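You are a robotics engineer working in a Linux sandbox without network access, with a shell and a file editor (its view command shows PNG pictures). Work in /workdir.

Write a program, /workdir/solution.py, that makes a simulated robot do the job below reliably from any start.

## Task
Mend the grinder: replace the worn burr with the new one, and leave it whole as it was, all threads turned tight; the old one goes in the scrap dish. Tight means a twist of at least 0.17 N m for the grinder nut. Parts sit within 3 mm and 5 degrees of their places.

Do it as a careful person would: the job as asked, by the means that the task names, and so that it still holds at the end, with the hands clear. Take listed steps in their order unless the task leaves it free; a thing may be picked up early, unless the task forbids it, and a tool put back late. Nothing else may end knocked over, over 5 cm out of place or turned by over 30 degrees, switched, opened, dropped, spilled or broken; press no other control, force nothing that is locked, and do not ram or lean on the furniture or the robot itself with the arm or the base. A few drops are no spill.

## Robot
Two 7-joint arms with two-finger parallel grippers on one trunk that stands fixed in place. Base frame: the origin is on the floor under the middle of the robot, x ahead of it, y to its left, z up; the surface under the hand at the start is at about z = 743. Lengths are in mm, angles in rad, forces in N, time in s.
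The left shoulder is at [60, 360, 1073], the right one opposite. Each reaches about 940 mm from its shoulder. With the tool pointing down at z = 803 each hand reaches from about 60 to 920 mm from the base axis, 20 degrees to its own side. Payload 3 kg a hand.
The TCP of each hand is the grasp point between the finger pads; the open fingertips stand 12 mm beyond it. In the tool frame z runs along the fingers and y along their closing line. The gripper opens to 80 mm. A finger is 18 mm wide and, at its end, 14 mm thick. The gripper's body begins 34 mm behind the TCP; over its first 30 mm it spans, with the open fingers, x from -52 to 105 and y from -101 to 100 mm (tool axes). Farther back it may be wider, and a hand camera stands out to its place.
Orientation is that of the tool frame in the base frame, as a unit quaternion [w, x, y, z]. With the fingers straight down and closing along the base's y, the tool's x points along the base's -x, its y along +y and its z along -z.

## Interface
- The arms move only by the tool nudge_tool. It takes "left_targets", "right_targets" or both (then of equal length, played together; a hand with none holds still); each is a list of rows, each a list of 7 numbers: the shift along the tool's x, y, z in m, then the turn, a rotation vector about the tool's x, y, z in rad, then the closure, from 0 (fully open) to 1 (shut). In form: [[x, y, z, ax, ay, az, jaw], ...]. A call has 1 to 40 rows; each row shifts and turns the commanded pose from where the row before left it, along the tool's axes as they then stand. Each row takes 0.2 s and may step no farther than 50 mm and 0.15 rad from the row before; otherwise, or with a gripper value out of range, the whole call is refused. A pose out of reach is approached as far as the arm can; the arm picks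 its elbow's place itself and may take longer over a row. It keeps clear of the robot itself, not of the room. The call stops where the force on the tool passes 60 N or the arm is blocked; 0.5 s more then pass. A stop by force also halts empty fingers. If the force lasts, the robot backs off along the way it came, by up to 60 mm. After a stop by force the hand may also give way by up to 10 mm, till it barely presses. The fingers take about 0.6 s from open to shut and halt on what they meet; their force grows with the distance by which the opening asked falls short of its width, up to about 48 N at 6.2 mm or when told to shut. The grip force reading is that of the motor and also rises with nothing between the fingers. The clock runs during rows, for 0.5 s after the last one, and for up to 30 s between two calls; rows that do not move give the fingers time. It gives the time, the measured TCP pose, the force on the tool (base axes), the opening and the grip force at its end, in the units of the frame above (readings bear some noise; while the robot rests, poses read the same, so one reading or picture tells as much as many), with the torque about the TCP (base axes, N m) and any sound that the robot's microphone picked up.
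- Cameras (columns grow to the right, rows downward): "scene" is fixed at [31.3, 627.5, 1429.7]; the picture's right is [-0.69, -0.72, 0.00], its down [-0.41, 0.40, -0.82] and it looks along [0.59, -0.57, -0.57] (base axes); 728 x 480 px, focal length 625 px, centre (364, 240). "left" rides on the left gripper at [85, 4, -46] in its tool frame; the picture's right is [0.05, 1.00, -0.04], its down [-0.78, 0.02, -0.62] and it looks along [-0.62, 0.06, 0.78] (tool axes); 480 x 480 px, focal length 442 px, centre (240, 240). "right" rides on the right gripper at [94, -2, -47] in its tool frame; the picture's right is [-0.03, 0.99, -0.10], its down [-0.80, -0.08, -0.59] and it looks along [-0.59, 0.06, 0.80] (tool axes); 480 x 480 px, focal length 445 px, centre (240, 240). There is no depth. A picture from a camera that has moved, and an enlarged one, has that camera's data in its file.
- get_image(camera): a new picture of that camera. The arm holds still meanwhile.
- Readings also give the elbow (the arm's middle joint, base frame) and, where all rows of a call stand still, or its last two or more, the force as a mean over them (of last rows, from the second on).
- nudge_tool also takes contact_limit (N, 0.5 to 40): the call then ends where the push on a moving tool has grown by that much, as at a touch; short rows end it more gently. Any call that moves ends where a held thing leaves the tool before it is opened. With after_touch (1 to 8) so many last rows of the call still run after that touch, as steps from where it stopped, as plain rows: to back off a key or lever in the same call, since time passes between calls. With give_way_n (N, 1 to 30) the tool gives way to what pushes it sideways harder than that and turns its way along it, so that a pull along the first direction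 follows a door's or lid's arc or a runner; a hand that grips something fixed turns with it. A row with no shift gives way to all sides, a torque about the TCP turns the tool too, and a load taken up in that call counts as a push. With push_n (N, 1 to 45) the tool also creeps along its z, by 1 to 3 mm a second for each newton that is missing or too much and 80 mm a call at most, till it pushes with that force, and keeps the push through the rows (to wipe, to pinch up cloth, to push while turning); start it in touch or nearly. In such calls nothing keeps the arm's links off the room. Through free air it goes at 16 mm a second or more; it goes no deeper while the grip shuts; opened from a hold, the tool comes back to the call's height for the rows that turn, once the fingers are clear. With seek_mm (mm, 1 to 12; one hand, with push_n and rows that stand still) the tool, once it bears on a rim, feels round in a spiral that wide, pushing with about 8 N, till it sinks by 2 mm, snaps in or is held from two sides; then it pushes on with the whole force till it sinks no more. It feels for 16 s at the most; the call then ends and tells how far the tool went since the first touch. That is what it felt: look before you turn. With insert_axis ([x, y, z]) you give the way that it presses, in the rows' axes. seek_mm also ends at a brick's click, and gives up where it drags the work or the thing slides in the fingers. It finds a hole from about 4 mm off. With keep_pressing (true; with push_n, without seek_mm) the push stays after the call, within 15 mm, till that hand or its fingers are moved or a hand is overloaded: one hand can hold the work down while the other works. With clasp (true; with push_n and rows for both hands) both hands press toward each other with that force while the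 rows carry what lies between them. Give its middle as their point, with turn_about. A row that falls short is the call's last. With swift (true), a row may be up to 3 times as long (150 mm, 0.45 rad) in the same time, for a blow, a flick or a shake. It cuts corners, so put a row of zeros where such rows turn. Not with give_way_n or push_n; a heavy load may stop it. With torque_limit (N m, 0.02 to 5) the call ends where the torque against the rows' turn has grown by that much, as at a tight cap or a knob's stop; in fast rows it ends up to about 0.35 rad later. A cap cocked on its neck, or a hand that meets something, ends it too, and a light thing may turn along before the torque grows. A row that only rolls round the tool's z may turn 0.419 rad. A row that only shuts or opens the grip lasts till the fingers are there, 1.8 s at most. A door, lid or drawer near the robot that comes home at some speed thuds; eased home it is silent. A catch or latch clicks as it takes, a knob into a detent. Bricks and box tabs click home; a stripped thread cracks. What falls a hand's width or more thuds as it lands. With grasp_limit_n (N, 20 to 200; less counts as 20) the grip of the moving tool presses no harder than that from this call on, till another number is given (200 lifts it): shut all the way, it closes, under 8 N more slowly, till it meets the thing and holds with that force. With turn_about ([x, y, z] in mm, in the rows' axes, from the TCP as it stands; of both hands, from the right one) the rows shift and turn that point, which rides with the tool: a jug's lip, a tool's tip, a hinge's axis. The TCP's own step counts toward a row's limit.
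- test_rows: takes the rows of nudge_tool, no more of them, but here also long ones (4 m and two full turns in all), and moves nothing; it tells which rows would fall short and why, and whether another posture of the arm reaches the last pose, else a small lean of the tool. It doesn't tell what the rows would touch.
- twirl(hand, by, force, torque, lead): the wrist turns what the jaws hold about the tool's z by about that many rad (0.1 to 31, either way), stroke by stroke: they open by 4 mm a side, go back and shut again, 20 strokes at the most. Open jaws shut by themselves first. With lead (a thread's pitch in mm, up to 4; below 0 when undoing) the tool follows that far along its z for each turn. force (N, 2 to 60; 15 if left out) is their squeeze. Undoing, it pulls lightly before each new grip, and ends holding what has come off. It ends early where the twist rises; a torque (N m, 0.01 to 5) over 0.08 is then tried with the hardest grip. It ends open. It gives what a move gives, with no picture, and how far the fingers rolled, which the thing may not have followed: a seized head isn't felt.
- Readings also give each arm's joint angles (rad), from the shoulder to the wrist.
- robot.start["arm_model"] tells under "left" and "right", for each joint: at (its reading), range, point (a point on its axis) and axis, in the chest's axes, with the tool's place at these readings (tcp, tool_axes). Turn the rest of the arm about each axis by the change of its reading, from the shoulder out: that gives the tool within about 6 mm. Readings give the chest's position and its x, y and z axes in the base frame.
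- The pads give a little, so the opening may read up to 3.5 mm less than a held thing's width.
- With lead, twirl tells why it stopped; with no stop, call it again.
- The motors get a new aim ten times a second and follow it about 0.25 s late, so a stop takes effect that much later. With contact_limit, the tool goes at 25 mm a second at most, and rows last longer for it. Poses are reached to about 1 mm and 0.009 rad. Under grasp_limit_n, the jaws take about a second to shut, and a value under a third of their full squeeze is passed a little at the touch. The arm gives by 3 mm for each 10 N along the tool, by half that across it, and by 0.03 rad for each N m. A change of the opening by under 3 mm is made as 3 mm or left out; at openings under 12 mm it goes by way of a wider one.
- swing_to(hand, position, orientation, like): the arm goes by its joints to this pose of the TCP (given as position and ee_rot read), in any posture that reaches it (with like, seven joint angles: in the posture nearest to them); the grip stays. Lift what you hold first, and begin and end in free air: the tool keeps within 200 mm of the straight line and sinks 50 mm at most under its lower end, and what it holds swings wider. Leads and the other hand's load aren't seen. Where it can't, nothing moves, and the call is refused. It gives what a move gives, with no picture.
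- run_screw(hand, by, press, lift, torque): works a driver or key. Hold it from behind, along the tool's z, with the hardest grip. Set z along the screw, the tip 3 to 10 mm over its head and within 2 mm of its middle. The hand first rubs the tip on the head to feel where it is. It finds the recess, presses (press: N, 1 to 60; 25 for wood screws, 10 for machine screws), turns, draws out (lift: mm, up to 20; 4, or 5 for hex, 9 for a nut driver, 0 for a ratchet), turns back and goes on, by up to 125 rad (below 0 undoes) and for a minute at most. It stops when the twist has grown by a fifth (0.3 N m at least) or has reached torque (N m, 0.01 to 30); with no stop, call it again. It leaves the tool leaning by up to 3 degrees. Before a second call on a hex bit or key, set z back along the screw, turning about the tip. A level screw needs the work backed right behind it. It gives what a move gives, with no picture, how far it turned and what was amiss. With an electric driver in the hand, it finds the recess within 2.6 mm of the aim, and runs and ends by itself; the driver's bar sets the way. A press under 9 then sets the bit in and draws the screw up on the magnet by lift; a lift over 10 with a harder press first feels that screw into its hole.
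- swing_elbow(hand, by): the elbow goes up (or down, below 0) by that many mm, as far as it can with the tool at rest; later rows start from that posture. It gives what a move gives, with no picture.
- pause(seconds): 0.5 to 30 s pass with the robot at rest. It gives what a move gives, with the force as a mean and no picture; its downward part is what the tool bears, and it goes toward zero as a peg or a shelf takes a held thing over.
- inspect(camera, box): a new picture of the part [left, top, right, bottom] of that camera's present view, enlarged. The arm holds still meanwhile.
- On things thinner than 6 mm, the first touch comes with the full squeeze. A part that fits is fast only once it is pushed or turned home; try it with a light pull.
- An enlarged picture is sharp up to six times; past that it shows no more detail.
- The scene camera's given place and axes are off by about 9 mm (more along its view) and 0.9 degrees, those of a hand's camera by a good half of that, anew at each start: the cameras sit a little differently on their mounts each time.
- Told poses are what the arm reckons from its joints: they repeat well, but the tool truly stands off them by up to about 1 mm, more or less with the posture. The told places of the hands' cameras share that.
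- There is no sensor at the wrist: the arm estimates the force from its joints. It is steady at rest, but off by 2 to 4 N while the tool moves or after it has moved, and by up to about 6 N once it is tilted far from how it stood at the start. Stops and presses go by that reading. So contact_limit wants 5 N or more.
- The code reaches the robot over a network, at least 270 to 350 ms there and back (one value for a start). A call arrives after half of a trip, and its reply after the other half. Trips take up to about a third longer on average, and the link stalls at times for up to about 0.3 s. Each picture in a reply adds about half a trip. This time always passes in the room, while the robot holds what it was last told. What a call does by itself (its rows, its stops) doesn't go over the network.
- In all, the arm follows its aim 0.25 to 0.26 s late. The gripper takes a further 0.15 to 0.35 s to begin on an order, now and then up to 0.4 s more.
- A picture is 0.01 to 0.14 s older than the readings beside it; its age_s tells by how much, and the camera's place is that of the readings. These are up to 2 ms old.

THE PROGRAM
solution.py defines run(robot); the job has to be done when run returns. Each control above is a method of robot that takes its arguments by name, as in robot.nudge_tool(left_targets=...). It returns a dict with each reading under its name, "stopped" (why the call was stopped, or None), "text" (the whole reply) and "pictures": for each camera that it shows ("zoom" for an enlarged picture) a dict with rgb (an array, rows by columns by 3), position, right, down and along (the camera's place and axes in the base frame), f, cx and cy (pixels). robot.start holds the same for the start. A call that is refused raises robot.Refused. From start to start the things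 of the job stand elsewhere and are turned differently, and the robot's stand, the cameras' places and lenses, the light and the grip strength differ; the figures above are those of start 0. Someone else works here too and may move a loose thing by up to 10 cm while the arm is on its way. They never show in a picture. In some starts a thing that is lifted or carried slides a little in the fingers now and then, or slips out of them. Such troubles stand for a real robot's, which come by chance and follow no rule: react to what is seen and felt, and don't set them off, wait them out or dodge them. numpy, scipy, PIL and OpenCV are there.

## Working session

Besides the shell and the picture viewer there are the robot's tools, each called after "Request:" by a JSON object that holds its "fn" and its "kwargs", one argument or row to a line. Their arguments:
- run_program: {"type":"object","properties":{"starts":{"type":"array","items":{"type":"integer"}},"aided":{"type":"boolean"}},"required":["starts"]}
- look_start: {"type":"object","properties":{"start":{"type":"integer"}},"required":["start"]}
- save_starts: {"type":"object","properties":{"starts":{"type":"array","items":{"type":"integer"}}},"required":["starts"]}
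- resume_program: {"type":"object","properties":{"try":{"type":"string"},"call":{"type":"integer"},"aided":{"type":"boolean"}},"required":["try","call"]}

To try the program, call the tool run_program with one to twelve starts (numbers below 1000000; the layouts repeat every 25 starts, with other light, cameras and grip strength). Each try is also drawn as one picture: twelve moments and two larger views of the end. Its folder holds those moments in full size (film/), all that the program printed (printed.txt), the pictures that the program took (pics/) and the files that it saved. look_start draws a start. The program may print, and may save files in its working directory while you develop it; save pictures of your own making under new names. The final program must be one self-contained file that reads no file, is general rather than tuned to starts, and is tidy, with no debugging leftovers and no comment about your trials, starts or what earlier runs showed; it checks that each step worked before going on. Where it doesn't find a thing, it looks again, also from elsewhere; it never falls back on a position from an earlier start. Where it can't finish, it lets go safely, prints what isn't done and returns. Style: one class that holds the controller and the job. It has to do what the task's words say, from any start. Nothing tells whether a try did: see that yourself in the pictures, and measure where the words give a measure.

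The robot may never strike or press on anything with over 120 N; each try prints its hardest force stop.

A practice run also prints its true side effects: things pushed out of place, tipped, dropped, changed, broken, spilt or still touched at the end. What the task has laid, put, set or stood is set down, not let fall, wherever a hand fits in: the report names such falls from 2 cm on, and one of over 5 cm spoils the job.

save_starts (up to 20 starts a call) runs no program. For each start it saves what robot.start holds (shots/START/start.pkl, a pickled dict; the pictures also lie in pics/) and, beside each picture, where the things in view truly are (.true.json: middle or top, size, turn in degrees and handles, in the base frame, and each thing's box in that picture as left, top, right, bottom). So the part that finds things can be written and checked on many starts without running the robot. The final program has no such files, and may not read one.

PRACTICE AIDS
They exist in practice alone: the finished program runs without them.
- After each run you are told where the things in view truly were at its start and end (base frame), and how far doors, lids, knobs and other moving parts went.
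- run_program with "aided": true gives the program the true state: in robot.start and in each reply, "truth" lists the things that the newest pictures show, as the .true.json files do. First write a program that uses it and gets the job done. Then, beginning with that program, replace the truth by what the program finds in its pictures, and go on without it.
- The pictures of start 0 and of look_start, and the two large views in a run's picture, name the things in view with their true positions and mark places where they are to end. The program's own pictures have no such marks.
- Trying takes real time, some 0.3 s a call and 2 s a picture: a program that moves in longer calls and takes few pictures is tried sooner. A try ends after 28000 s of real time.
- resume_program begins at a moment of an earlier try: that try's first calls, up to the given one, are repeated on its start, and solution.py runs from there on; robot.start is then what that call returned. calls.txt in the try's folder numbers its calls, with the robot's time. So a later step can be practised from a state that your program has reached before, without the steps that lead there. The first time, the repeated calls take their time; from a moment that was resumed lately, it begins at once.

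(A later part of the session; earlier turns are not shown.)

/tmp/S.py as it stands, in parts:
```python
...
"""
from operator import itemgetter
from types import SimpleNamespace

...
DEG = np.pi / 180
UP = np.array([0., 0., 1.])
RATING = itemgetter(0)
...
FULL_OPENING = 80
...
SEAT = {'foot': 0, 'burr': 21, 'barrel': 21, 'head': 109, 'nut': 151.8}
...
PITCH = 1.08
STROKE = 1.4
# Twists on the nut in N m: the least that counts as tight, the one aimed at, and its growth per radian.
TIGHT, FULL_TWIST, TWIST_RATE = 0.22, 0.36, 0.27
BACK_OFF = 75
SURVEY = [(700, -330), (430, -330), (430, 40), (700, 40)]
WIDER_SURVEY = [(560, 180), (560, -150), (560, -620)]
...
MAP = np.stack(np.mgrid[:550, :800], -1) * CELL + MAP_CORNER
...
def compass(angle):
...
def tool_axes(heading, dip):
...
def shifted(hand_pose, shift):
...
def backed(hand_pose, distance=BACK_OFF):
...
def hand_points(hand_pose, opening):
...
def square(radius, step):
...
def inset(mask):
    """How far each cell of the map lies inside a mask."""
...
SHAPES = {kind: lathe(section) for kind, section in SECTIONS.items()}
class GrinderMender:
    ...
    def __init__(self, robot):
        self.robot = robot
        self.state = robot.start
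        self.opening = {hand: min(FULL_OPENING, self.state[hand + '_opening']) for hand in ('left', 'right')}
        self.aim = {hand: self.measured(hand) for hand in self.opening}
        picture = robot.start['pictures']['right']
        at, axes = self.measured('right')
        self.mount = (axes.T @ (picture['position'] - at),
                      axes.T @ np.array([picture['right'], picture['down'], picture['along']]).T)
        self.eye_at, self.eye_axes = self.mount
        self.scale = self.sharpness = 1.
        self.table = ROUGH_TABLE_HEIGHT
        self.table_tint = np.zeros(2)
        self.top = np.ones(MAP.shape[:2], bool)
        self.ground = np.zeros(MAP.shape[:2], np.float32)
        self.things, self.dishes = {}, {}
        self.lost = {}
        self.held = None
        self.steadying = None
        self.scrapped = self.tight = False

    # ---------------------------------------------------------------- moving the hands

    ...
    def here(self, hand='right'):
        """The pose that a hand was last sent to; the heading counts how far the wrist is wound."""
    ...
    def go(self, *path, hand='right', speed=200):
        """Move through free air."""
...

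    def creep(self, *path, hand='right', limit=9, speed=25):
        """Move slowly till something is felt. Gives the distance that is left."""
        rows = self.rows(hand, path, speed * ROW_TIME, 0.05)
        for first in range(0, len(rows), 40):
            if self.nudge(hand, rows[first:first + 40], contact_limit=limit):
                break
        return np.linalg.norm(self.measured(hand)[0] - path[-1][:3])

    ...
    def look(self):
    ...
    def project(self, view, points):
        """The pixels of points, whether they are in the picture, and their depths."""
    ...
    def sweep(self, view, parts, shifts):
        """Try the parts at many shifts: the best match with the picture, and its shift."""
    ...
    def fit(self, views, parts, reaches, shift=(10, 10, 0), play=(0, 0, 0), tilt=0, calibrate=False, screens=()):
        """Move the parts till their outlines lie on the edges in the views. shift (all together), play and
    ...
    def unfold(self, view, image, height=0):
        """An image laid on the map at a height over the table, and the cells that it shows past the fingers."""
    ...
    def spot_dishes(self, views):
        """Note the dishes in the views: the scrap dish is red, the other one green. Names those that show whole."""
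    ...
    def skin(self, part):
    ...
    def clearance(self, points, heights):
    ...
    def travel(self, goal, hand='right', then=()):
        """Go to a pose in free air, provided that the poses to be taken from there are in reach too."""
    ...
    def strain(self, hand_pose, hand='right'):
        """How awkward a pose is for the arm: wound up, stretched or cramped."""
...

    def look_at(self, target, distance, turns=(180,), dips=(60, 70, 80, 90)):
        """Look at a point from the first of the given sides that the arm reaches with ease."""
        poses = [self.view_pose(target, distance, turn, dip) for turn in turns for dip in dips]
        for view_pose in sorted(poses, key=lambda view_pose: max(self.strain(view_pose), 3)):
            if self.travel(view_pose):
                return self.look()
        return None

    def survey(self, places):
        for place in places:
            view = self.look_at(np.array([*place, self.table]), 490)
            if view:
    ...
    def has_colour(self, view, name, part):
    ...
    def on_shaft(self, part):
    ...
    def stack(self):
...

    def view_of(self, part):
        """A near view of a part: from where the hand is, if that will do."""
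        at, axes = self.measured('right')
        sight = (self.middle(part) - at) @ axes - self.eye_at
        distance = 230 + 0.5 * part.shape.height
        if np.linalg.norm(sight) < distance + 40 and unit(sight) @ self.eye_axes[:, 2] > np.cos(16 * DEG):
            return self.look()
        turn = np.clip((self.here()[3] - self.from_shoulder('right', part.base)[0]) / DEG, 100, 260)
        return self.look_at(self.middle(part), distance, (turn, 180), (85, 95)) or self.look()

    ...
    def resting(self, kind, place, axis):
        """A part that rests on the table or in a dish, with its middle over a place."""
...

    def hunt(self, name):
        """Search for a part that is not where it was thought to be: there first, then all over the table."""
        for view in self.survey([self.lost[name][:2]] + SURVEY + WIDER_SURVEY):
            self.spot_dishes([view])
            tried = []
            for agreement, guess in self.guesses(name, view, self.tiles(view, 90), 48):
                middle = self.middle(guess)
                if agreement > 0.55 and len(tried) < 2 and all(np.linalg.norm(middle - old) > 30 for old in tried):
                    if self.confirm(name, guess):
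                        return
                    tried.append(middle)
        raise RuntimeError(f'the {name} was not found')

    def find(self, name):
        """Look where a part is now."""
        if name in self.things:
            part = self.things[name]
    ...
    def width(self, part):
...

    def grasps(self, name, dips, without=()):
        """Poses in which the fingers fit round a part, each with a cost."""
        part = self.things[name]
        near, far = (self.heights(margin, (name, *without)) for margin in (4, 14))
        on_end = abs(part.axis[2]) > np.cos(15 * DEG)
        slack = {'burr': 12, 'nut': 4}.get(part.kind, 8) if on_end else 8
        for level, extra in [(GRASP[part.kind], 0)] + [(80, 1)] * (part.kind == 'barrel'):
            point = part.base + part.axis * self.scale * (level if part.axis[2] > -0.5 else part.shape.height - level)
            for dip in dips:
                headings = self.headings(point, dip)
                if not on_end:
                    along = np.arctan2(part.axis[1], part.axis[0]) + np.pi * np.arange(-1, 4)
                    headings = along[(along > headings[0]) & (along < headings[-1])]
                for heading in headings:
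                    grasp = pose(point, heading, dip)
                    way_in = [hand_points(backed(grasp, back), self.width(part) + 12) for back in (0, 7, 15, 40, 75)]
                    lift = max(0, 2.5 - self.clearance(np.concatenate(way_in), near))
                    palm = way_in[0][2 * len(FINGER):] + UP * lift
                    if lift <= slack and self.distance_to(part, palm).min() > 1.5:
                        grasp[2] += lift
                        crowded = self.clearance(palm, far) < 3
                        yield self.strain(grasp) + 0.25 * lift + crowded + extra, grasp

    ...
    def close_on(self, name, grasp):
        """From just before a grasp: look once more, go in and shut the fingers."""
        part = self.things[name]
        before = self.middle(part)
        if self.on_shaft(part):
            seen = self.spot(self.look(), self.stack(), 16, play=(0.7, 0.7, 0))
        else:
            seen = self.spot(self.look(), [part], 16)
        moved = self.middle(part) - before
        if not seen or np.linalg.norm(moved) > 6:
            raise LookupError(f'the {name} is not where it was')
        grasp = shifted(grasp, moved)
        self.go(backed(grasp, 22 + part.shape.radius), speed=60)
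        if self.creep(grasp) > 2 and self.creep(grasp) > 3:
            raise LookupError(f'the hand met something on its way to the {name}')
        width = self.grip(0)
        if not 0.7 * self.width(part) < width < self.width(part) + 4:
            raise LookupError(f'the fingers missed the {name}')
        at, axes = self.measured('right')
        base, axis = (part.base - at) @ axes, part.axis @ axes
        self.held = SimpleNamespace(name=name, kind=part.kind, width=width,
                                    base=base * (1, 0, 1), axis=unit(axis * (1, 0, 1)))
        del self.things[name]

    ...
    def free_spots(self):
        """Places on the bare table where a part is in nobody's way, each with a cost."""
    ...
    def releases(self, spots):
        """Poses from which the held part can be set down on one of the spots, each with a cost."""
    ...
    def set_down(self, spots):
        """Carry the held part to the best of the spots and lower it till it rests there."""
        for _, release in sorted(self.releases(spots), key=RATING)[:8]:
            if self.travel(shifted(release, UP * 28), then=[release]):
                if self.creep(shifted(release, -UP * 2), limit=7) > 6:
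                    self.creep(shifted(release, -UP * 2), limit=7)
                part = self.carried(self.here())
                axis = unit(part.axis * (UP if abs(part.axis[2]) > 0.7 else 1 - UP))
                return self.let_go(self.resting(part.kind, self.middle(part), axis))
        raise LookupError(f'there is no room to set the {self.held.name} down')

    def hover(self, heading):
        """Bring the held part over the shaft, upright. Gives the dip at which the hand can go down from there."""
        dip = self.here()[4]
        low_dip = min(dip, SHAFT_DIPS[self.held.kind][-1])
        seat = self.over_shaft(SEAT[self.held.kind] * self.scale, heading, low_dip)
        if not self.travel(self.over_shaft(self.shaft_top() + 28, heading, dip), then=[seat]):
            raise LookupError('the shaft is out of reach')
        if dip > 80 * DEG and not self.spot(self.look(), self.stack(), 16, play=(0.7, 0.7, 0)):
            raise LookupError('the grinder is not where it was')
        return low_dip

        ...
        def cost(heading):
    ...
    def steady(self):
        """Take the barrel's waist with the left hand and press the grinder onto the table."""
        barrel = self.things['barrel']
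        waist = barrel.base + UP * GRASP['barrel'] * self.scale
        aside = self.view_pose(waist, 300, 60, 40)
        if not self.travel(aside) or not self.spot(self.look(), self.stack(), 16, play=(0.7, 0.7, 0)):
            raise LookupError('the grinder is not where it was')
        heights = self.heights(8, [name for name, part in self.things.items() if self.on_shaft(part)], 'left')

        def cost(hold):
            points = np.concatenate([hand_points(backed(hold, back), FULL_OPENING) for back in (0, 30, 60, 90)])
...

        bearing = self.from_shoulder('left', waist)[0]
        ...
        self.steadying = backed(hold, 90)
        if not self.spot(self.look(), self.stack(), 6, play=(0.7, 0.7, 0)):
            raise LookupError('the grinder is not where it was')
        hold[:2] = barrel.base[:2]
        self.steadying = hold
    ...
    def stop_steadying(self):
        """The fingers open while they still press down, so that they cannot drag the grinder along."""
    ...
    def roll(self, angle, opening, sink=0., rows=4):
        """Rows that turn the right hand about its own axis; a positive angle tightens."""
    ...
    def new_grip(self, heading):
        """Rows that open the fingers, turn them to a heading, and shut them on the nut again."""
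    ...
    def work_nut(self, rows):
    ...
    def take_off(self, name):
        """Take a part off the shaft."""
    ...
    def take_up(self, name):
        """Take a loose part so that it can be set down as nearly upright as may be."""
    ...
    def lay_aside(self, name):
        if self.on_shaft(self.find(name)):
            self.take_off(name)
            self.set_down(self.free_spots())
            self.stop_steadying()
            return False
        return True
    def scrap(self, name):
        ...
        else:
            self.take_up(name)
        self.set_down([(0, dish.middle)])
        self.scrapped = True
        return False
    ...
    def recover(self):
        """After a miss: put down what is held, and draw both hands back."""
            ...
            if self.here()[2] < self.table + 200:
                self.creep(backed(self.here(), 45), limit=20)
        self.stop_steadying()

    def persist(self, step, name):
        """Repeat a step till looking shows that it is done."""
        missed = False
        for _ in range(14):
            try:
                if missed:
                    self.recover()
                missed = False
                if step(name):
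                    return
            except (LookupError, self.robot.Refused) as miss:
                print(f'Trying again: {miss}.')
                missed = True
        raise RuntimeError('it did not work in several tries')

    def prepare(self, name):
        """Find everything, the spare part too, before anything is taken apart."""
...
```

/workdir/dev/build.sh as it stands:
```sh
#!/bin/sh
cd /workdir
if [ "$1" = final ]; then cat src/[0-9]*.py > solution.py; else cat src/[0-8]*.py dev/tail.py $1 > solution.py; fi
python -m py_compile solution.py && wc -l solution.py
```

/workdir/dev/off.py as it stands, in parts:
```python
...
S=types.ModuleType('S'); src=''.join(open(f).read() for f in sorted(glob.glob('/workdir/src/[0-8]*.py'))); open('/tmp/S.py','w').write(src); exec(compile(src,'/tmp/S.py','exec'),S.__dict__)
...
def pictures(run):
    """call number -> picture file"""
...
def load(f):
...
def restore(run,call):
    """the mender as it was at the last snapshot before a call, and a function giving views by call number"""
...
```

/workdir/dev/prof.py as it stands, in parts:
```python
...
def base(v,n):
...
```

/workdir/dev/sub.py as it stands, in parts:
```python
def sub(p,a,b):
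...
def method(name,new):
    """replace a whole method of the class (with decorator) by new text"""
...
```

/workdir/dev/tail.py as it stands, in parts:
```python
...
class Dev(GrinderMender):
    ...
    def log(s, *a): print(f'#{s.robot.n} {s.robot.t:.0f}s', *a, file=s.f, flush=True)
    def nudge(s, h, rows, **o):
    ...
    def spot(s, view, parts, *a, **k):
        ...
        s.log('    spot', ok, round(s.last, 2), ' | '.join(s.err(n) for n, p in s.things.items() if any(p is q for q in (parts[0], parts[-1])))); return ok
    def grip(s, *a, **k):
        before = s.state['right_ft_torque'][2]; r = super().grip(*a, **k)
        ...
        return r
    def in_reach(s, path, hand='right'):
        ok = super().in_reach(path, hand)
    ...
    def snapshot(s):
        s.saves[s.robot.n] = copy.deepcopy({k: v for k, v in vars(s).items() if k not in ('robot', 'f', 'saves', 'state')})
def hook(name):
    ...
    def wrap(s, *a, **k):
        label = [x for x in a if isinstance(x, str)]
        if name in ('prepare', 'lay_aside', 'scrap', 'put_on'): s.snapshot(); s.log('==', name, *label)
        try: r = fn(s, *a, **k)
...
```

Request:
{"fn": "run_program", "kwargs": {
  "starts": [3,9,16,22,12,18],
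  "aided": true
}}

```text
start 3: the program crashed; ended at 263 s after 111 calls; force stops 0; side effects: mill barrel is still touched; picture: runs/027_start3/film.png
truly, at the start (base frame, mm): grinder foot middle [531.0, -129.0, 831.0], turned -122.0 degrees; burr middle [455.0, 15.0, 763.0], turned 172.0 degrees; grinder barrel middle [531.0, -129.0, 819.0], turned -122.0 degrees; grinder head middle [531.0, -129.0, 881.0], turned -122.0 degrees; grinder nut middle [531.0, -129.0, 911.0], turned -122.0 degrees; mill scrap top [695.0, -181.0, 753.0], turned -69.0 degrees
truly, at the end (base frame, mm): grinder foot middle [532.0, -131.0, 831.0], turned -123.0 degrees; burr middle [455.0, 15.0, 763.0], turned 172.0 degrees; grinder barrel middle [533.0, -131.0, 819.0], turned -123.0 degrees; grinder head middle [532.0, -131.0, 881.0], turned -123.0 degrees; grinder nut middle [532.0, -131.0, 911.0], turned -155.0 degrees; mill scrap top [695.0, -181.0, 753.0], turned -69.0 degrees; spares dish middle [484.0, 18.0, 755.0], turned -106.0 degrees; scrap dish middle [695.0, -181.0, 755.0], turned -69.0 degrees; grinder leaflet middle [956.0, -160.0, 886.0], turned -96.0 degrees
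Traceback (most recent call last):
  File "solution.py", line 1372, in run
    pickle.dump(dict(saves=m.saves, start=robot.start), open('state.pkl', 'wb'))
    ~~~~~~~~~~~^^^^^^^^^^^^^^^^^^^^^^^^^^^^^^^^^^^^^^^^^^^^^^^^^^^^^^^^^^^^^^^^^
AttributeError: Can't get local object 'RESUME.<locals>.<lambda>'

start 9: the program crashed; ended at 264 s after 111 calls; force stops 0; side effects: mill barrel is still touched; picture: runs/027_start9/film.png
truly, at the start (base frame, mm): grinder foot middle [658.0, -89.0, 814.0], turned -34.0 degrees; burr middle [565.0, 49.0, 749.0], turned -24.0 degrees; grinder barrel middle [658.0, -89.0, 802.0], turned -34.0 degrees; grinder head middle [658.0, -89.0, 862.0], turned -34.0 degrees; grinder nut middle [658.0, -89.0, 891.0], turned -34.0 degrees; mill scrap top [773.0, 24.0, 740.0], turned -73.0 degrees; spares dish middle [570.0, 35.0, 742.0], turned -69.0 degrees
truly, at the end (base frame, mm): grinder foot middle [660.0, -91.0, 814.0], turned -30.0 degrees; burr middle [565.0, 49.0, 749.0], turned -24.0 degrees; grinder barrel middle [660.0, -91.0, 802.0], turned -29.0 degrees; grinder head middle [660.0, -91.0, 862.0], turned -29.0 degrees; grinder nut middle [660.0, -91.0, 890.0], turned -62.0 degrees; mill scrap top [773.0, 24.0, 740.0], turned -73.0 degrees; spares dish middle [570.0, 35.0, 742.0], turned -69.0 degrees; scrap dish middle [773.0, 24.0, 742.0], turned -73.0 degrees; grinder leaflet middle [1063.0, 72.0, 873.0], turned -76.0 degrees
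Traceback (most recent call last):
  File "solution.py", line 1372, in run
    pickle.dump(dict(saves=m.saves, start=robot.start), open('state.pkl', 'wb'))
    ~~~~~~~~~~~^^^^^^^^^^^^^^^^^^^^^^^^^^^^^^^^^^^^^^^^^^^^^^^^^^^^^^^^^^^^^^^^^
AttributeError: Can't get local object 'RESUME.<locals>.<lambda>'

start 16: the program crashed; ended at 264 s after 112 calls; force stops 0; side effects: mill barrel is still touched; picture: runs/027_start16/film.png
truly, at the start (base frame, mm): grinder foot middle [714.0, -8.0, 814.0], turned -96.0 degrees; burr middle [504.0, 39.0, 750.0], turned -7.0 degrees; grinder barrel middle [714.0, -8.0, 802.0], turned -96.0 degrees; grinder head middle [714.0, -8.0, 861.0], turned -96.0 degrees; grinder nut middle [714.0, -8.0, 890.0], turned -144.0 degrees; mill scrap top [744.0, 132.0, 741.0], turned -77.0 degrees; spares dish middle [520.0, 14.0, 743.0], turned -130.0 degrees
truly, at the end (base frame, mm): grinder foot middle [715.0, -10.0, 814.0], turned -97.0 degrees; burr middle [504.0, 39.0, 750.0], turned -7.0 degrees; grinder barrel middle [716.0, -11.0, 802.0], turned -98.0 degrees; grinder head middle [715.0, -10.0, 861.0], turned -98.0 degrees; grinder nut middle [715.0, -10.0, 888.0], turned -115.0 degrees; mill scrap top [744.0, 132.0, 741.0], turned -77.0 degrees; scrap dish middle [744.0, 132.0, 743.0], turned -77.0 degrees; spares dish middle [520.0, 14.0, 743.0], turned -130.0 degrees; grinder leaflet middle [986.0, 38.0, 874.0], turned -82.0 degrees
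Traceback (most recent call last):
  File "solution.py", line 1372, in run
    pickle.dump(dict(saves=m.saves, start=robot.start), open('state.pkl', 'wb'))
    ~~~~~~~~~~~^^^^^^^^^^^^^^^^^^^^^^^^^^^^^^^^^^^^^^^^^^^^^^^^^^^^^^^^^^^^^^^^^
AttributeError: Can't get local object 'RESUME.<locals>.<lambda>'

start 22: the program crashed; ended at 261 s after 111 calls; force stops 0; side effects: mill barrel is still touched; picture: runs/027_start22/film.png
truly, at the start (base frame, mm): grinder foot middle [560.0, 25.0, 823.0], turned -109.0 degrees; burr middle [540.0, 194.0, 758.0], turned -87.0 degrees; grinder barrel middle [560.0, 25.0, 811.0], turned -109.0 degrees; grinder head middle [560.0, 25.0, 870.0], turned -109.0 degrees; grinder nut middle [560.0, 25.0, 899.0], turned 155.0 degrees; mill scrap top [698.0, 141.0, 749.0], turned -151.0 degrees; spares dish middle [524.0, 208.0, 751.0], turned -73.0 degrees; scrap dish middle [698.0, 141.0, 751.0], turned -151.0 degrees
truly, at the end (base frame, mm): grinder foot middle [560.0, 24.0, 822.0], turned -110.0 degrees; burr middle [540.0, 194.0, 758.0], turned -87.0 degrees; grinder barrel middle [562.0, 23.0, 811.0], turned -111.0 degrees; grinder head middle [561.0, 24.0, 870.0], turned -111.0 degrees; grinder nut middle [560.0, 24.0, 898.0], turned -144.0 degrees; mill scrap top [698.0, 141.0, 749.0], turned -151.0 degrees; scrap dish middle [698.0, 141.0, 751.0], turned -151.0 degrees; spares dish middle [524.0, 208.0, 751.0], turned -73.0 degrees; grinder leaflet middle [912.0, 78.0, 870.0], turned -79.0 degrees
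Traceback (most recent call last):
  File "solution.py", line 1372, in run
    pickle.dump(dict(saves=m.saves, start=robot.start), open('state.pkl', 'wb'))
    ~~~~~~~~~~~^^^^^^^^^^^^^^^^^^^^^^^^^^^^^^^^^^^^^^^^^^^^^^^^^^^^^^^^^^^^^^^^^
AttributeError: Can't get local object 'RESUME.<locals>.<lambda>'

start 12: the program crashed; ended at 261 s after 111 calls; force stops 0; side effects: mill barrel is still touched; picture: runs/027_start12/film.png
truly, at the start (base frame, mm): grinder foot middle [513.0, 28.0, 818.0], turned -41.0 degrees; burr middle [336.0, 95.0, 751.0], turned -8.0 degrees; grinder barrel middle [513.0, 28.0, 806.0], turned -41.0 degrees; grinder head middle [513.0, 28.0, 868.0], turned -41.0 degrees; grinder nut middle [513.0, 28.0, 897.0], turned -41.0 degrees; mill scrap top [521.0, 143.0, 742.0], turned -74.0 degrees; scrap dish middle [521.0, 143.0, 744.0], turned -74.0 degrees; box leaflet middle [913.0, -312.0, 874.0], turned -78.0 degrees; grinder leaflet middle [825.0, 114.0, 874.0], turned -78.0 degrees; spares dish middle [347.0, 82.0, 744.0], turned -67.0 degrees
truly, at the end (base frame, mm): grinder foot middle [514.0, 28.0, 818.0], turned -42.0 degrees; burr middle [336.0, 95.0, 751.0], turned -8.0 degrees; grinder barrel middle [514.0, 27.0, 806.0], turned -42.0 degrees; grinder head middle [514.0, 27.0, 868.0], turned -42.0 degrees; grinder nut middle [514.0, 28.0, 897.0], turned -66.0 degrees; mill scrap top [521.0, 143.0, 742.0], turned -74.0 degrees; scrap dish middle [521.0, 143.0, 744.0], turned -74.0 degrees; spares dish middle [347.0, 82.0, 744.0], turned -67.0 degrees; grinder leaflet middle [825.0, 114.0, 874.0], turned -78.0 degrees
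Traceback (most recent call last):
  File "solution.py", line 1372, in run
    pickle.dump(dict(saves=m.saves, start=robot.start), open('state.pkl', 'wb'))
    ~~~~~~~~~~~^^^^^^^^^^^^^^^^^^^^^^^^^^^^^^^^^^^^^^^^^^^^^^^^^^^^^^^^^^^^^^^^^
AttributeError: Can't get local object 'RESUME.<locals>.<lambda>'

start 18: the program crashed; ended at 263 s after 111 calls; force stops 0; side effects: mill barrel is still touched; picture: runs/027_start18/film.png
truly, at the start (base frame, mm): grinder foot middle [505.0, -95.0, 820.0], turned -114.0 degrees; burr middle [375.0, 54.0, 751.0], turned -157.0 degrees; grinder barrel middle [505.0, -95.0, 808.0], turned -114.0 degrees; grinder head middle [505.0, -95.0, 871.0], turned -114.0 degrees; grinder nut middle [505.0, -95.0, 901.0], turned -143.0 degrees; scrap dish middle [545.0, 61.0, 744.0], turned -24.0 degrees; box leaflet middle [784.0, -504.0, 875.0], turned -98.0 degrees
truly, at the end (base frame, mm): grinder foot middle [506.0, -97.0, 820.0], turned -114.0 degrees; burr middle [375.0, 54.0, 751.0], turned -157.0 degrees; grinder barrel middle [507.0, -98.0, 808.0], turned -115.0 degrees; grinder head middle [506.0, -97.0, 871.0], turned -115.0 degrees; grinder nut middle [506.0, -97.0, 900.0], turned -149.0 degrees; scrap dish middle [545.0, 61.0, 744.0], turned -24.0 degrees; spares dish middle [392.0, 65.0, 744.0], turned -128.0 degrees; grinder leaflet middle [847.0, -74.0, 875.0], turned -98.0 degrees
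Traceback (most recent call last):
  File "solution.py", line 1372, in run
    pickle.dump(dict(saves=m.saves, start=robot.start), open('state.pkl', 'wb'))
    ~~~~~~~~~~~^^^^^^^^^^^^^^^^^^^^^^^^^^^^^^^^^^^^^^^^^^^^^^^^^^^^^^^^^^^^^^^^^
AttributeError: Can't get local object 'RESUME.<locals>.<lambda>'
```

```bash
cd /workdir; sed -i "s/if k not in ('robot', 'f', 'saves', 'state')}/if k not in ('robot', 'f', 'saves', 'state') and not callable(v)}/" dev/tail.py; grep "RES \|TEXT" runs/027_start22/log.txt | cut -d' ' -f4- | cut -c1-330; grep -A40 TEXT runs/027_start22/log.txt | grep -i "mean" | head -3; for s in 3 9 16 12 18; do echo "-- $s"; grep "RES " runs/027_start$s/log.txt | cut -d' ' -f4- | cut -c1-130 | grep -v undone | sed 's/^twirl \(\S* \S* \S*\).*/tw \1/' | tr '\n' '|' | sed 's/limit //g'; echo; done
```

```text
start 264
undone 65
steps 65:0 58:4 50:13 41:-2 33:-8 25:-6 17:5 9:2 1:0 -7:9 -15:-7
steps -15:0 -24:-4 -32:-2 -40:0 -48:0 -56:0 -64:-7 288:-1 280:2 272:3 263:2
steps 263:3 256:-12 249:3 241:-3 235:1 227:10 219:4 212:12 204:3 196:-2 188:3
steps 189:-8 181:1 173:1 165:7 157:-4 149:8 141:-1 133:-5 125:-8 117:3 109:-4
time_s: 118.4
undone 271
limit False 1.4 190 -1 -20 -4
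limit False 1.4 109 -9 0 5
limit False 1.4 29 8 9 11
limit True 0.94 -28 -3 5 1
limit True 0.27 -33 6 2 12
limit True 0.34 -37 -15 -10 -1
limit True 0.48 -39 23 26 -5
stopped in row 4 (right hand): the torque grew by the amount asked; the commanded pose is now the measured one
undone 97
twirl 1.3 22 22.7 fingers rolled: 1.292 strokes: 2
twirl 0.26 -31 22.8 fingers rolled: 0.942 strokes: 2 stopped: the twist at the wrist rose to the torque asked for
twirl 0.3 -33 22.9 fingers rolled: 0.192 strokes: 2 stopped: the twist at the wrist rose to the torque asked for
twirl 0.33 -34 22.5 fingers rolled: 0.297 strokes: 2 stopped: the twist at the wrist rose to the torque asked for
left_mean force: [-4.68, 3.68, 23.75]
right_mean force: [6.48, -3.29, -0.23]
-- 3
start 0|steps 162:-4 153:9 145:2 136:16 128:10 120:3 113:7 104:0 97:12 89:2 81:11|steps 82:15 75:8 67:8 59:5 51:2 43:10 35:3 27:14 19:8 11:7 5:2|steps 5:7 -3:11 -11:3 -12:10 -13:26 -20:17 -27:34 -33:27 -37:21 -37:13 -37:16|steps -36:16 -36:8 -36:10 -37:26 -37:28 -37:28 -37:9 -37:21 -37:25 -37:28 -37:16|False 1.4 17 13 11 9|True 0.92 -34 -6 10 14|True 0.4 -35 34 23 10|True 1.06 -40 9 6 4|True 0.45 -40 16 16 10|True 0.49 -40 -1 22 20|True 0.49 -41 3 2 10|tw 1.3 23 23.0|tw 0.27 -25 23.4|tw 0.25 -30 22.9|tw 0.28 -32 22.6|
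-- 9
start 0|steps 160:-8 152:-12 144:-11 136:-11 128:-5 120:-4 112:-1 104:7 96:-6 88:-10 80:-5|steps 80:8 72:-16 63:-1 56:-2 48:-5 40:-2 31:-2 23:-16 15:-7 7:-9 -1:4|steps -1:-8 -6:-4 -8:7 -15:3 -22:14 -27:15 -34:23 -39:19 -39:26 -39:13 -40:2|steps -40:-15 -40:-8 -40:2 -41:28 -41:20 -41:-2 -41:6 -40:28 -41:0 -42:14 -41:8|False 1.4 33 -7 -6 -3|True 1.22 -23 -30 -14 -13|True 0.09 -32 -14 -7 -2|True 0.14 -35 -10 -5 0|True 0.15 -37 -12 -11 -9|True 0.2 -37 -13 -10 -6|True 0.16 -38 -22 -18 -16|tw 1.3 45 24.6|tw 1.3 -27 24.2|tw 0.1 -32 24.2|tw 0.14 -32 22.7|
-- 16
start -48|steps 112:-3 104:-12 95:-9 88:-4 79:-10 72:-2 63:-16 55:-5 48:-12 39:-11 32:-6|steps 31:-19 23:-14 16:0 8:-12 -1:3 -9:-2 -17:-7 -25:-7 -33:-7 -41:-12 -49:-13|steps -50:-11 -58:0 -66:-5 -74:-6 -82:-9 269:-8 261:10 253:-5 245:-3 237:-1 229:-8|steps 229:1 221:-12 213:-5 205:-4 197:1 189:-8 181:-6 174:-19 166:-9 158:-7 150:-8|False 1.4 229 -3 -7 -7|False 1.4 149 -6 -6 -6|False 1.4 69 -11 -11 -9|False 1.4 -12 -2 1 -4|False 1.4 267 -2 2 -5|False 1.4 187 -14 -12 -7|False 1.4 106 1 1 -4|tw 1.3 193 23.4|tw 1.3 121 24.7|tw 1.3 47 24.4|tw 1.3 -18 24.4|
-- 12
start 0|steps 161:-9 152:-13 144:-4 137:-12 128:-20 121:-12 112:-18 105:-10 96:-7 88:-14 81:-1|steps 81:-7 74:-10 66:-14 58:-9 51:-13 43:-16 35:-6 27:-11 19:-17 11:-15 3:-2|steps 2:-4 -5:-7 -13:-11 -20:3 -28:23 -35:4 -40:5 -40:11 -44:30 -50:15 -57:39|steps -57:-22 -57:33 -63:61 -69:47 -69:31 -69:25 -70:19 -70:31 -70:46 -70:47 -71:19|False 1.4 -15 -8 4 -14|True 0.53 -46 -48 -23 -10|True 0.05 -54 -37 -36 -13|True 0.03 -55 -32 -33 -9|True 0.02 -54 -47 -15 -1|True 0.03 -55 -46 -28 -11|True 0.04 -55 -42 -24 -11|tw 1.29 27 23.1|tw 0.22 -28 23.7|tw 0.21 -28 23.1|tw 0.13 -24 24.1|
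-- 18
start -29|steps 132:4 124:5 115:-3 108:-3 100:-6 91:-4 83:9 76:0 68:-6 59:-3 52:-1|steps 51:-4 43:13 35:15 27:3 19:-7 11:7 3:5 -5:3 -13:11 -21:15 -29:10|steps -30:1 -38:1 -46:-7 -54:-5 -62:-4 290:-4 282:5 274:-13 266:-1 258:-6 250:-1|steps 250:7 242:-12 234:-6 226:0 218:7 210:14 202:12 194:14 186:7 178:4 170:1|False 1.4 250 10 7 8|False 1.4 170 3 3 -1|False 1.4 88 0 1 -2|False 1.4 7 1 1 -6|True 0.52 -22 -2 16 3|True 0.08 -27 5 -26 -5|True 0.04 -31 12 24 15|tw 1.29 57 24.7|tw 1.3 -19 25.9|tw 0.13 -28 24.1|tw 0.09 -35 23.9|
```

```bash
cd /workdir
for s in 24 16 18; do echo "-- $s"; grep -E '!! (put_on|recover)|STOP.*passed|TRUE grinder head.*tilt [1-9][0-9]|TRUE grinder nut.*tilt [1-9][0-9]' runs/026_start$s/log.txt | grep -v "get tight" | awk '{$1=$1};1' | cut -c1-140 | head -8; done; python dev/lg.py 026_start24 1725 1740 | grep -v "TRUE\|twist" | cut -c1-150 | tail -8
```

```text
-- 24
#238 520s !! put_on nut LookupError('the fingers missed the nut')
#481 1160s . set_down>creep r 6 [ 519.6 -309.7 18.7] [196 90] e [0.0 0.0 0.0] F [ 1.9 -1.6 0.1] Tz -0.1 op 22.1 J [ 0.1 0.5 0.0 2.5 -0.0 0.2
#1159 3052s TRUE grinder head [533.0, -546.0, 759.0] tilt 95 yaw 132.0
#1160 3052s TRUE grinder head [593.0, -601.0, 759.0] tilt 90 yaw -38.0
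#1161 3054s TRUE grinder head [787.0, -759.0, 758.0] tilt 90 yaw 140.0
-- 16
#1386 3595s !! put_on nut LookupError('the fingers missed the nut')
#1427 3667s !! put_on nut RuntimeError('the nut was not found')
-- 18
#184 407s !! put_on barrel LookupError('the barrel is not where it was')
#1090 2870s !! put_on nut LookupError('the right arm fell short')
#1558 4156s !! put_on nut LookupError('the right arm fell short')
#1619 4373s TRUE grinder nut [519.0, -294.0, 746.0] tilt 176 yaw 60.0
#1619 4373s !! put_on nut LookupError('the nut slipped out of the fingers')
#1731 4577s !! tighten LookupError('the nut does not get tight')
#1731 4577s !! screw_on LookupError('the nut does not get tight')
#1731 4577s !! put_on nut LookupError('the nut does not get tight')
#1738 4591s recover ->
#1740 4594s END scale 0.9819667475983972 table 728.8336628185006 eye [-6.5 2.2 7.2] real 10798.033909082413
```

```bash
cd /workdir && python dev/lg.py 026_start24 1152 1161 -v | cut -c1-170; echo;  python dev/lg.py 026_start18 1084 1090 -v -j | cut -c1-330; echo;  python dev/lg.py 026_start18 1616 1628 -v | cut -c1-190 | head -8; python dev/lg.py 026_start24 480 481 -v | cut -c1-220;
```

```text
#1153 3042s . travel>go r 7 [635.8 -234.1 168.8] [203 85] e [0.1 0.2 0.9] F [1.5 -0.2 -0.4] Tz -0.02 op 35.6 stops so far: 1, the hardest at 60 N
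#1154 3042s spot True 0.7 nut [670.5 -219.8 736.3] tilt 0 err [1.5 0.2 -1.7] truetilt 0
#1154 3042s find nut -> nut [670.5 -219.8 736.3] tilt 0 err [1.5 0.2 -1.7] truetilt 0
#1156 3047s . travel>go r 18 [536.6 -190.8 275.5] [90 40] e [-0.1 0.1 -1.3] F [2.3 -1.4 1.6] Tz 0 op 35.6 stops so far: 1, the hardest at 60 N
#1157 3047s spot True 0.63 foot [537.3 -86.8 807.8] tilt 0 err [0.3 0.2 -1.2] truetilt 0 | head [538.4 -87.4 856.9] tilt 0 err [0.4 -0.4 -0.1] truetilt 0
#1159 3052s TRUE head [533, -546, 759] tilt 95 yaw 132
#1159 3052s . travel>go l 10 [560.2 0.9 73.8] [-105 3] e [-1.5 1.7 -7.7] F [-5.6 -1.1 0.1] Tz 0.4 op 79.9 heard: thud stops so far: 1, the hardest at 60 N
#1160 3052s TRUE head [593, -601, 759] tilt 90 yaw -38
#1160 3052s spot True 0.57 foot [537.2 -87 807.8] tilt 0 err [0.2 -0 -1.2] truetilt 0 | head [538.3 -88.3 856.9] tilt 0 err [-54.7 512.7 97.9] truetilt 90
#1161 3054s TRUE head [787, -759, 758] tilt 90 yaw 140
#1161 3054s . steady>go l 4 [550.5 -40.2 78.8] [-105 3] e [-0.5 -0.3 -0.6] F [-2.4 0.6 3.4] Tz 0.14 op 79.9 stops so far: 1, the hardest at 60 N

#1084 2842s . unscrew>work_nut r 11 [509.7 -114.2 170.8] [276 90] e [0.5 -2 -3] F [4 0.3 -5] Tz -0.72 op 22.8 J [0.1 0.2 0.4 2.3 -0.1 0.6 -1.1]
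#1085 2848s . unscrew>work_nut r 11 [510 -114.4 170.7] [276 90] e [0.8 -2.2 -3.3] F [5.6 -1.5 -5.8] Tz -0.73 op 22.8 J [0.1 0.2 0.4 2.3 -0.1 0.6 -1.1]
#1086 2852s . unscrew>work_nut r 11 [510.2 -114.7 171] [276 90] e [1 -2.5 -3.6] F [6 0 -7.1] Tz -0.84 op 22.8 J [0.1 0.2 0.4 2.3 -0.1 0.6 -1.1]
#1087 2858s . unscrew>work_nut r 11 [510.2 -114.6 171.6] [276 90] e [1 -2.4 -3.2] F [5.8 -1.7 -4.8] Tz -0.78 op 22.8 J [0.1 0.2 0.4 2.3 -0.1 0.6 -1.1]
#1088 2863s . unscrew>work_nut r 11 [510.4 -114.4 171.8] [276 90] e [1.2 -2.2 -3.2] F [6 0.6 -4.2] Tz -0.88 op 22.8 J [0.1 0.2 0.4 2.3 -0.1 0.6 -1.1]
#1089 2868s . unscrew>work_nut r 11 [510.4 -114.6 172] [276 90] e [1.2 -2.4 -3.2] F [8.1 -0.3 -7.5] Tz -1.26 op 22.8 J [0.1 0.2 0.4 2.3 -0.1 0.6 -1.1]
#1090 2870s . unscrew>work_nut r 11 [510.4 -115 172.1] [272 90] e [0 0 0] F [0.9 1.6 0.5] Tz -0.11 op 33.7 J [0.1 0.2 0.4 2.3 -0.1 0.7 -1] right hand out of reach, approached as far as the arm can: row 1 (row 1
#1090 2870s !! unscrew LookupError('the right arm fell short')
#1090 2870s !! put_on nut LookupError('the right arm fell short')

#1616 4366s TRUE nut [517, -128, 914] tilt 0 yaw 16
#1616 4366s . nut_comes_up>work_nut r 2 [516.8 -128 184.7] [283 90] e [-0.2 -0.2 -0.4] F [-1.3 2 -1.2] Tz -0.07 op 23.4
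#1616 4366s unscrew ->
#1617 4368s TRUE nut [517, -128, 937] tilt 0 yaw 16
#1617 4368s . lift_off>go r 2 [516.9 -128.3 207.5] [283 90] e [-0.1 -0.5 0.1] F [0.4 1.3 -1] Tz -0.14 op 23.4
#1619 4373s TRUE nut [519, -294, 746] tilt 176 yaw 60
#1619 4373s . travel>go r 15 [519.9 -378.2 56.6] [193 90] e [0 0 0] F [0.3 4.4 1.6] Tz -0.09 op 0 STOP row 14: the held thing left the tool; the commanded pose is now th
#1619 4373s !! set_down LookupError('the nut slipped out of the fingers')
#480 1158s TRUE nut [519, -310, 762] tilt 0 yaw -144
#480 1158s . travel>go r 17 [519.1 -310.3 42.4] [196 90] e [-0.6 -0.3 -0.7] F [2.4 0.2 1.5] Tz 0.02 op 22.1
#481 1160s TRUE nut [519, -310, 738] tilt 0 yaw -144
#481 1160s . set_down>creep r 6 [519.6 -309.7 18.7] [196 90] e [0 0 0] F [1.9 -1.6 0.1] Tz -0.1 op 22.1 STOP row 6: the force on the tool passed its limit at 60 N (the reading stops so far: 1, the hardest at 60
```

```bash
cd /workdir && cat > dev/slides.py <<'EOF'
import sys,re; sys.path.insert(0,'/workdir/dev')
from off import S,np
for run in sys.argv[1:]:
    L=open(f'/workdir/runs/{run}/log.txt').read().split('\n'); table=float(re.search(r'table (\S+)',[l for l in L if ' END ' in l][0])[1])
    T={}; ref={}; out=[]; n=0
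    for l in L:
        m=re.search(r'TRUE (.*?) \[(.*?)\] tilt (\S+)',l)
        if m: T[m[1]]=(np.array(eval(m[2])),float(m[3]))
        elif ' . ' in l and l.split()[4]=='r':
            g=re.findall(r'\[(.*?)\]',l); p=np.array(g[0].split(),float)+[0,0,table]; h,d=np.array(g[1].split(),float)*S.DEG
            if 'grip>grip' in l: ref={}
            for k,(c,t) in T.items():
                o=(c-p)@S.tool_axes(h,d)
                if 'lift_off' in l or 'travel' in l or 'creep' in l:
                    if k not in ref and np.linalg.norm(o)<45: ref[k]=o; n+=1; (abs(o[0])>2.5 and d>1.5) and out.append(f"{l.split()[0]} {k[-6:]} first {o.round()}")
                    elif k in ref and np.linalg.norm(o-ref[k])>2.6: out.append(f"{l.split()[0]} {l.split()[3][:8]} {k[-6:]} {(o-ref[k]).round().astype(int)} t{t:.0f}"); ref[k]=o
            T={}
    print(run[9:],n,*out[:6],sep=' | ')
EOF
python dev/slides.py 026_start{3,9,12,15,16,18,19,20,21,22,23,24}
```

```text
3 | 15
9 | 9
12 | 21
15 | 20
16 | 20
18 | 19 | #1619 travel>g er nut [-18  82  40] t176
19 | 13
20 | 20
21 | 4
22 | 15
23 | 21
24 | 20
```

```bash
cd /workdir && cat > /tmp/e3.py <<'EOF'
import sys; sys.path.insert(0,'/workdir/dev')
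from sub import *
sub('00',"""# Twists on the nut in N m: the least that counts as tight, the one aimed at, and its growth per radian.
TIGHT, FULL_TWIST, TWIST_RATE = 0.22, 0.36, 0.27
""","""# Twists on the nut in N m: the one that counts as tight, and the one of the last stroke.
TIGHT, LAST_TWIST = 0.3, 0.45
""")
sub('00',"from operator import itemgetter\n","from contextlib import suppress\nfrom operator import itemgetter\n")
sub('20',"limit=9, speed=25):","limit=9, speed=19):")
sub('10',"        self.scrapped = self.tight = False\n","        self.scrapped = self.tight = False\n        self.misses, self.dice = 0, np.random.default_rng(0)\n")
method('look_at','''
    def look_at(self, target, distance, turns=(180,), dips=(60, 70, 80, 90)):
        """Look at a point from the first of the given sides that the arm reaches with ease and has room at."""
        heights = self.heights(16)
        for extra in (0, 60, 120):
            poses = [self.view_pose(target, distance + extra, turn, dip) for turn in turns for dip in dips]
            for view_pose in sorted(poses, key=lambda view_pose: max(self.strain(view_pose), 3)):
                if self.clearance(hand_points(view_pose, FULL_OPENING), heights) > 20 and self.travel(view_pose):
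                    return self.look()
        return None
''')
method('guesses','''
    def strays(self, view):
        """Places on the bare table where a view shows something that is not accounted for."""
        edges = (view.gaps.min(0) < 2).astype(np.uint8)
        for part in self.things.values():
            hull = cv2.convexHull(np.clip(self.project(view, self.skin(part))[0], -3000, 3000).astype(np.int32))
            cv2.polylines(cv2.fillConvexPoly(edges, hull, 0), [hull], True, 0, 14)
        edges, shown = self.unfold(view, edges)
        odd = (edges > 0) & shown & (inset(self.top) > 10) & (self.heights(14) == 0)
        patches, count = ndimage.label(inset(~odd) < 10)
        places = [MAP[odd & (patches == number + 1)] for number in range(count)]
        return [np.array([*place.mean(0), self.table]) for place in places if len(place) > 25]

    def guesses(self, name, view, place, radius):
        """The likeliest ways in which a part rests near a place or on the shaft, best first."""
        kind, foot = name.split()[-1], self.things['foot']
        others = list(self.things.values())
        shifts, trials = square(radius, 3), []
        for other in others:
            shifts = shifts[np.linalg.norm((place + shifts - self.middle(other))[:, :2], axis=1) > other.shape.radius]
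        for axis in [UP, -UP, *compass(np.arange(0, 360, 20) * DEG)] if len(shifts) else []:
            match, shift = self.sweep(view, [self.resting(kind, place, axis)], shifts)
            trials.append((match, self.resting(kind, place + shift, axis)))
        parts = [part for _, part in trials[:2] + sorted(trials[2:], key=RATING)[-4:]]
        for axis in (UP, -UP):
            part = self.resting(kind, foot.base, axis)
            lifts = np.arange(SEAT[kind], 164, 2.)[:, None, None] * UP * self.scale
            part.base += self.sweep(view, [part], (lifts + square(6, 2)).reshape(-1, 3))[1]
            parts.append(part)
        rated = []
        for part in parts:
            self.fit([view], [part], [5, 4, 3, 2, 2], shift=(10, 10, 1), tilt=0.15, screens=others)
            if self.has_colour(view, name, part):
                rated.append((self.agreement(view, [part], others), part))
        return sorted(rated, key=RATING, reverse=True)
''')
method('confirm','''
    def confirm(self, name, middle):
        """Look at a place closely from two sides, and note how the part lies if it is there."""
        others = list(self.things.values())
        distance = 170 + SHAPES[name.split()[-1]].height
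        views = [self.look_at(middle, distance, turns, (85, 95, 70)) for turns in ((120, 90), (240, 190))]
        views = [view for view in views if view]
        rated = []
        for view in views:
            for _, part in self.guesses(name, view, middle, 30)[:4]:
                for trial in (part, self.part(part.kind, 2 * self.middle(part) - part.base, -part.axis)):
                    self.fit(views, [trial], [12, 9, 6, 4, 3, 2, 2], shift=(10, 10, 5), tilt=0.2, screens=others)
                    agreement = np.mean([self.agreement(view, [trial], others) for view in views])
                    rated.append((agreement + 0.02 * trial.axis[2], trial))
        agreement, part = max(rated, key=RATING, default=(0, None))
        if agreement > 0.53:
            self.spot_dishes(views)
            self.things[name] = part
            del self.lost[name]
        return name in self.things
''')
method('hunt','''
    def hunt(self, name):
        """Search for a part that is not where it was thought to be: there first, then all over the table."""
        tried = []
        for view in self.survey([self.lost[name][:2]] + SURVEY + WIDER_SURVEY):
            self.spot_dishes([view])
            places = [(0.3, place) for place in self.strays(view)] + [(0, dish.middle) for dish in self.dishes.values()]
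            finds = [(agreement + bonus, self.middle(guess))
                     for bonus, place in places for agreement, guess in self.guesses(name, view, place, 48)[:1]]
            for rating, middle in sorted(finds, key=RATING, reverse=True)[:3]:
                if rating > 0.55 and sum(np.linalg.norm(middle - old) < 30 for old in tried) < 2:
                    if self.confirm(name, middle):
                        return
                    tried.append(middle)
        raise RuntimeError(f'the {name} was not found')
''')
method('pick','''
    def pick(self, name, dips, cost):
        """Take hold of a part in the best way that fits; after misses, in others too. Tells whether there was one."""
        options = sorted(((own + cost(grasp) + max(0, self.misses - 1) * self.dice.random(), grasp)
                          for own, grasp in self.grasps(name, dips)), key=RATING)
        self.opening['right'] = min(self.width(self.things[name]) + 12, FULL_OPENING)
        for _, grasp in options[:20]:
            if self.travel(backed(grasp), then=[grasp]):
                self.close_on(name, grasp)
                return True
        return False

    def drift(self, name):
        """Look at a part that the hand is on its way to. Gives how far it is from where it was thought to be."""
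        part = self.things[name]
        before = self.middle(part)
        if self.on_shaft(part):
            self.check_stack()
        elif not self.spot(self.look(), [part], 16):
            raise LookupError(f'the {name} is not where it was')
        if np.linalg.norm(self.middle(part) - before) > 6:
            raise LookupError(f'the {name} has shifted')
        return self.middle(part) - before
''')
sub('60','''        """From just before a grasp: look once more, go in and shut the fingers."""
        part = self.things[name]
        before = self.middle(part)
        if self.on_shaft(part):
            seen = self.spot(self.look(), self.stack(), 16, play=(0.7, 0.7, 0))
        else:
            seen = self.spot(self.look(), [part], 16)
        moved = self.middle(part) - before
        if not seen or np.linalg.norm(moved) > 6:
            raise LookupError(f'the {name} is not where it was')
        grasp = shifted(grasp, moved)
        self.go(backed(grasp, 22 + part.shape.radius), speed=60)
''','''        """From just before a grasp: go in with an eye on the part, and shut the fingers."""
        part = self.things[name]
        grasp = shifted(grasp, self.drift(name))
        self.go(backed(grasp, 22 + part.shape.radius), speed=60)
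        if not self.on_shaft(part):
            grasp = shifted(grasp, self.drift(name))
''')
sub('50','''    def view_of(self, part):''','''    def check_stack(self, radius=16):
        """Look, from where the hand is, that the foot and what is on its shaft have stayed in place."""
        if not self.spot(self.look(), self.stack(), radius, play=(0.7, 0.7, 0)):
            raise LookupError('the grinder is not where it was')

    def view_of(self, part):''')
sub('60','''        if dip > 80 * DEG and not self.spot(self.look(), self.stack(), 16, play=(0.7, 0.7, 0)):
            raise LookupError('the grinder is not where it was')
''','''        if dip > 80 * DEG:
            self.check_stack()
''')
sub('70','''        aside = self.view_pose(waist, 300, 60, 40)
        if not self.travel(aside) or not self.spot(self.look(), self.stack(), 16, play=(0.7, 0.7, 0)):
            raise LookupError('the grinder is not where it was')
''','''        self.travel(self.view_pose(waist, 300, 60, 40))
        self.check_stack()
''')
sub('70','''        if not self.spot(self.look(), self.stack(), 6, play=(0.7, 0.7, 0)):
            raise LookupError('the grinder is not where it was')
''','''        self.check_stack(6)
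''')
sub('60',"then=[release]):","then=[release, backed(release)]):")
sub('60',"sorted(self.releases(spots), key=RATING)[:8]:","sorted(self.releases(spots), key=RATING)[:20]:")
sub('60',"def grasps(self, name, dips, without=()):","def grasps(self, name, dips):")
sub('60',"self.heights(margin, (name, *without))","self.heights(margin, [name])")
method('tighten','''
    def turn_down(self, first, twist):
        """Give the nut one stroke. Tells whether that was cut short because it took so much twist."""
        nut, head = self.things['nut'], self.things['head']
        sink = PITCH * self.scale * STROKE / (2 * np.pi)
        self.work_nut(self.new_grip(first))
        self.nudge('right', self.roll(STROKE, 0, sink, 6), torque_limit=twist)
        nut.base[2] = max(head.base[2] + head.shape.height * self.scale, nut.base[2] - sink)
        return 'torque' in (self.state['stopped'] or '')

    def tighten(self, first):
        """Run the nut down till it resists stroke after stroke."""
        resisted = []
        while sum(resisted[-5:]) < 4:
            if len(resisted) > 60:
                raise RuntimeError('the nut does not get tight')
            resisted.append(self.turn_down(first, TIGHT))
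        self.turn_down(first, LAST_TWIST)
        self.tight = True
        self.grip(self.width(self.things['nut']) + 12)
        self.go(backed(self.here()), speed=70)
''')
method('lay_aside','''
    def put_aside(self):
        self.set_down(self.free_spots())
        self.stop_steadying()

    def lay_aside(self, name):
        if not self.on_shaft(self.find(name)):
            return True
        self.take_off(name)
        self.put_aside()
        return False
''')
sub('80','''            self.take_off(name)
            self.set_down(self.free_spots())
            return False
''','''            self.take_off(name)
            self.put_aside()
            return False
''')
sub('80','''            self.take_up(name)
            self.set_down(self.free_spots())
''','''            self.take_up(name)
            self.put_aside()
''')
sub('80','''                self.creep(backed(self.here(), 45), limit=20)
''','''                with suppress(LookupError):
                    self.creep(backed(self.here(), 45), limit=20)
''')
method('persist','''
    def persist(self, step, name):
        """Repeat a step till looking shows that it is done."""
        self.misses, missed = 0, False
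        for _ in range(14):
            try:
                if missed:
                    self.recover()
                missed = False
                if step(name):
                    return
            except (LookupError, self.robot.Refused) as miss:
                print(f'Trying again: {miss}.')
                self.misses, missed = self.misses + 1, True
        raise RuntimeError('it did not work in several tries')
''')
s=open('dev/tail.py').read()
i=s.index("    def grip(s"); j=s.index("    def in_reach")
s=s[:i]+'''    def turn_down(s, *a):
        r = super().turn_down(*a); T = s.robot.T
        s.log('    twist', r, 'left', s.state['left_ft_force'][2], *[T[n]['yaw'] for n in ('grinder nut', 'grinder foot') if n in T]); return r
'''+s[j:]
open('dev/tail.py','w').write(s)
EOF
python /tmp/e3.py; dev/build.sh; python - <<'EOF'
import glob,json,collections
c=collections.Counter()
for f in glob.glob('/workdir/shots/*/pics/*.true.json'):
    for t in json.load(open(f))['things']:
        if t['name']=='burr': c[f.split('/')[3],t.get('tilt')]=1
print(collections.Counter(k[1] for k in c))
EOF
cat > /tmp/h1.py <<'EOF'
import sys,re; sys.path.insert(0,'/workdir/dev')
from off import *
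for run,name,call in (('9','nut',449),('16','nut',1393),('19','nut',250),('20','head',213),('18','barrel',186),('23','head',208),('24','nut',245)):
    run='026_start'+run; L=open(f'runs/{run}/log.txt').read()
    m,V=restore(run,call+2); P=pictures(run); ks=[k for k in P if k>call][3:]
    m.lost[name]=m.middle(m.things.pop(name)); v=V(ks[0]); t=time.time()
    places=[(0.3,p) for p in m.strays(v)]+[(0,d.middle) for d in m.dishes.values()]
    print(run,name,m.lost[name][:2],[(b,p[:2].astype(int).tolist(),[(round(float(a),2),m.middle(g)[:2].astype(int).tolist()) for a,g in m.guesses(name,v,p,48)[:1]]) for b,p in places],round(time.time()-t))
EOF
python /tmp/h1.py
```

```text
1403 solution.py
Counter({0: 35})
026_start9 nut [ 699.65 -340.25] [(0.3, [661, -149], [(0.34, [686, -102])]), (0.3, [745, -394], [(0.49, [742, -389])]), (0.3, [967, -221], [(0.72, [998, -245])]), (0.3, [978, -499], [(0.57, [998, -470])]), (0, [567, 34], []), (0, [770, 23], [])] 2
026_start16 nut [731.14 -27.7 ] [(0.3, [926, -472], [(0.39, [960, -423])]), (0, [518, 13], []), (0, [743, 130], [])] 1
026_start19 nut [ 670.34 -249.39] [(0.3, [534, -173], [(0.39, [582, -135])]), (0.3, [588, -133], [(0.41, [581, -135])]), (0.3, [618, -227], [(0.66, [616, -230])]), (0.3, [674, -75], [(0.26, [698, -80])]), (0, [466, 115], []), (0, [646, -18], [])] 2
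026_start20 head [ 550.42 -310.54] [(0.3, [635, -355], [(0.82, [626, -361])]), (0.3, [784, -149], []), (0.3, [820, -482], []), (0, [410, 67], []), (0, [680, 127], [])] 2
026_start18 barrel [ 555.69 -587.85] [(0.3, [535, -430], []), (0.3, [615, -566], [(0.64, [609, -570])]), (0, [390, 65], []), (0, [543, 61], [])] 2
026_start23 head [ 519.62 -279.21] [(0.3, [315, -139], []), (0.3, [556, -227], [(0.76, [549, -236])]), (0.3, [616, -403], []), (0.3, [721, -92], []), (0.3, [781, -361], []), (0, [418, 106], []), (0, [630, 58], [])] 2
026_start24 nut [ 670.14 -220.17] [(0.3, [659, -271], [(0.55, [657, -275])]), (0, [434, 29], []), (0, [638, 84], [(0.31, [684, 57])])] 1
```

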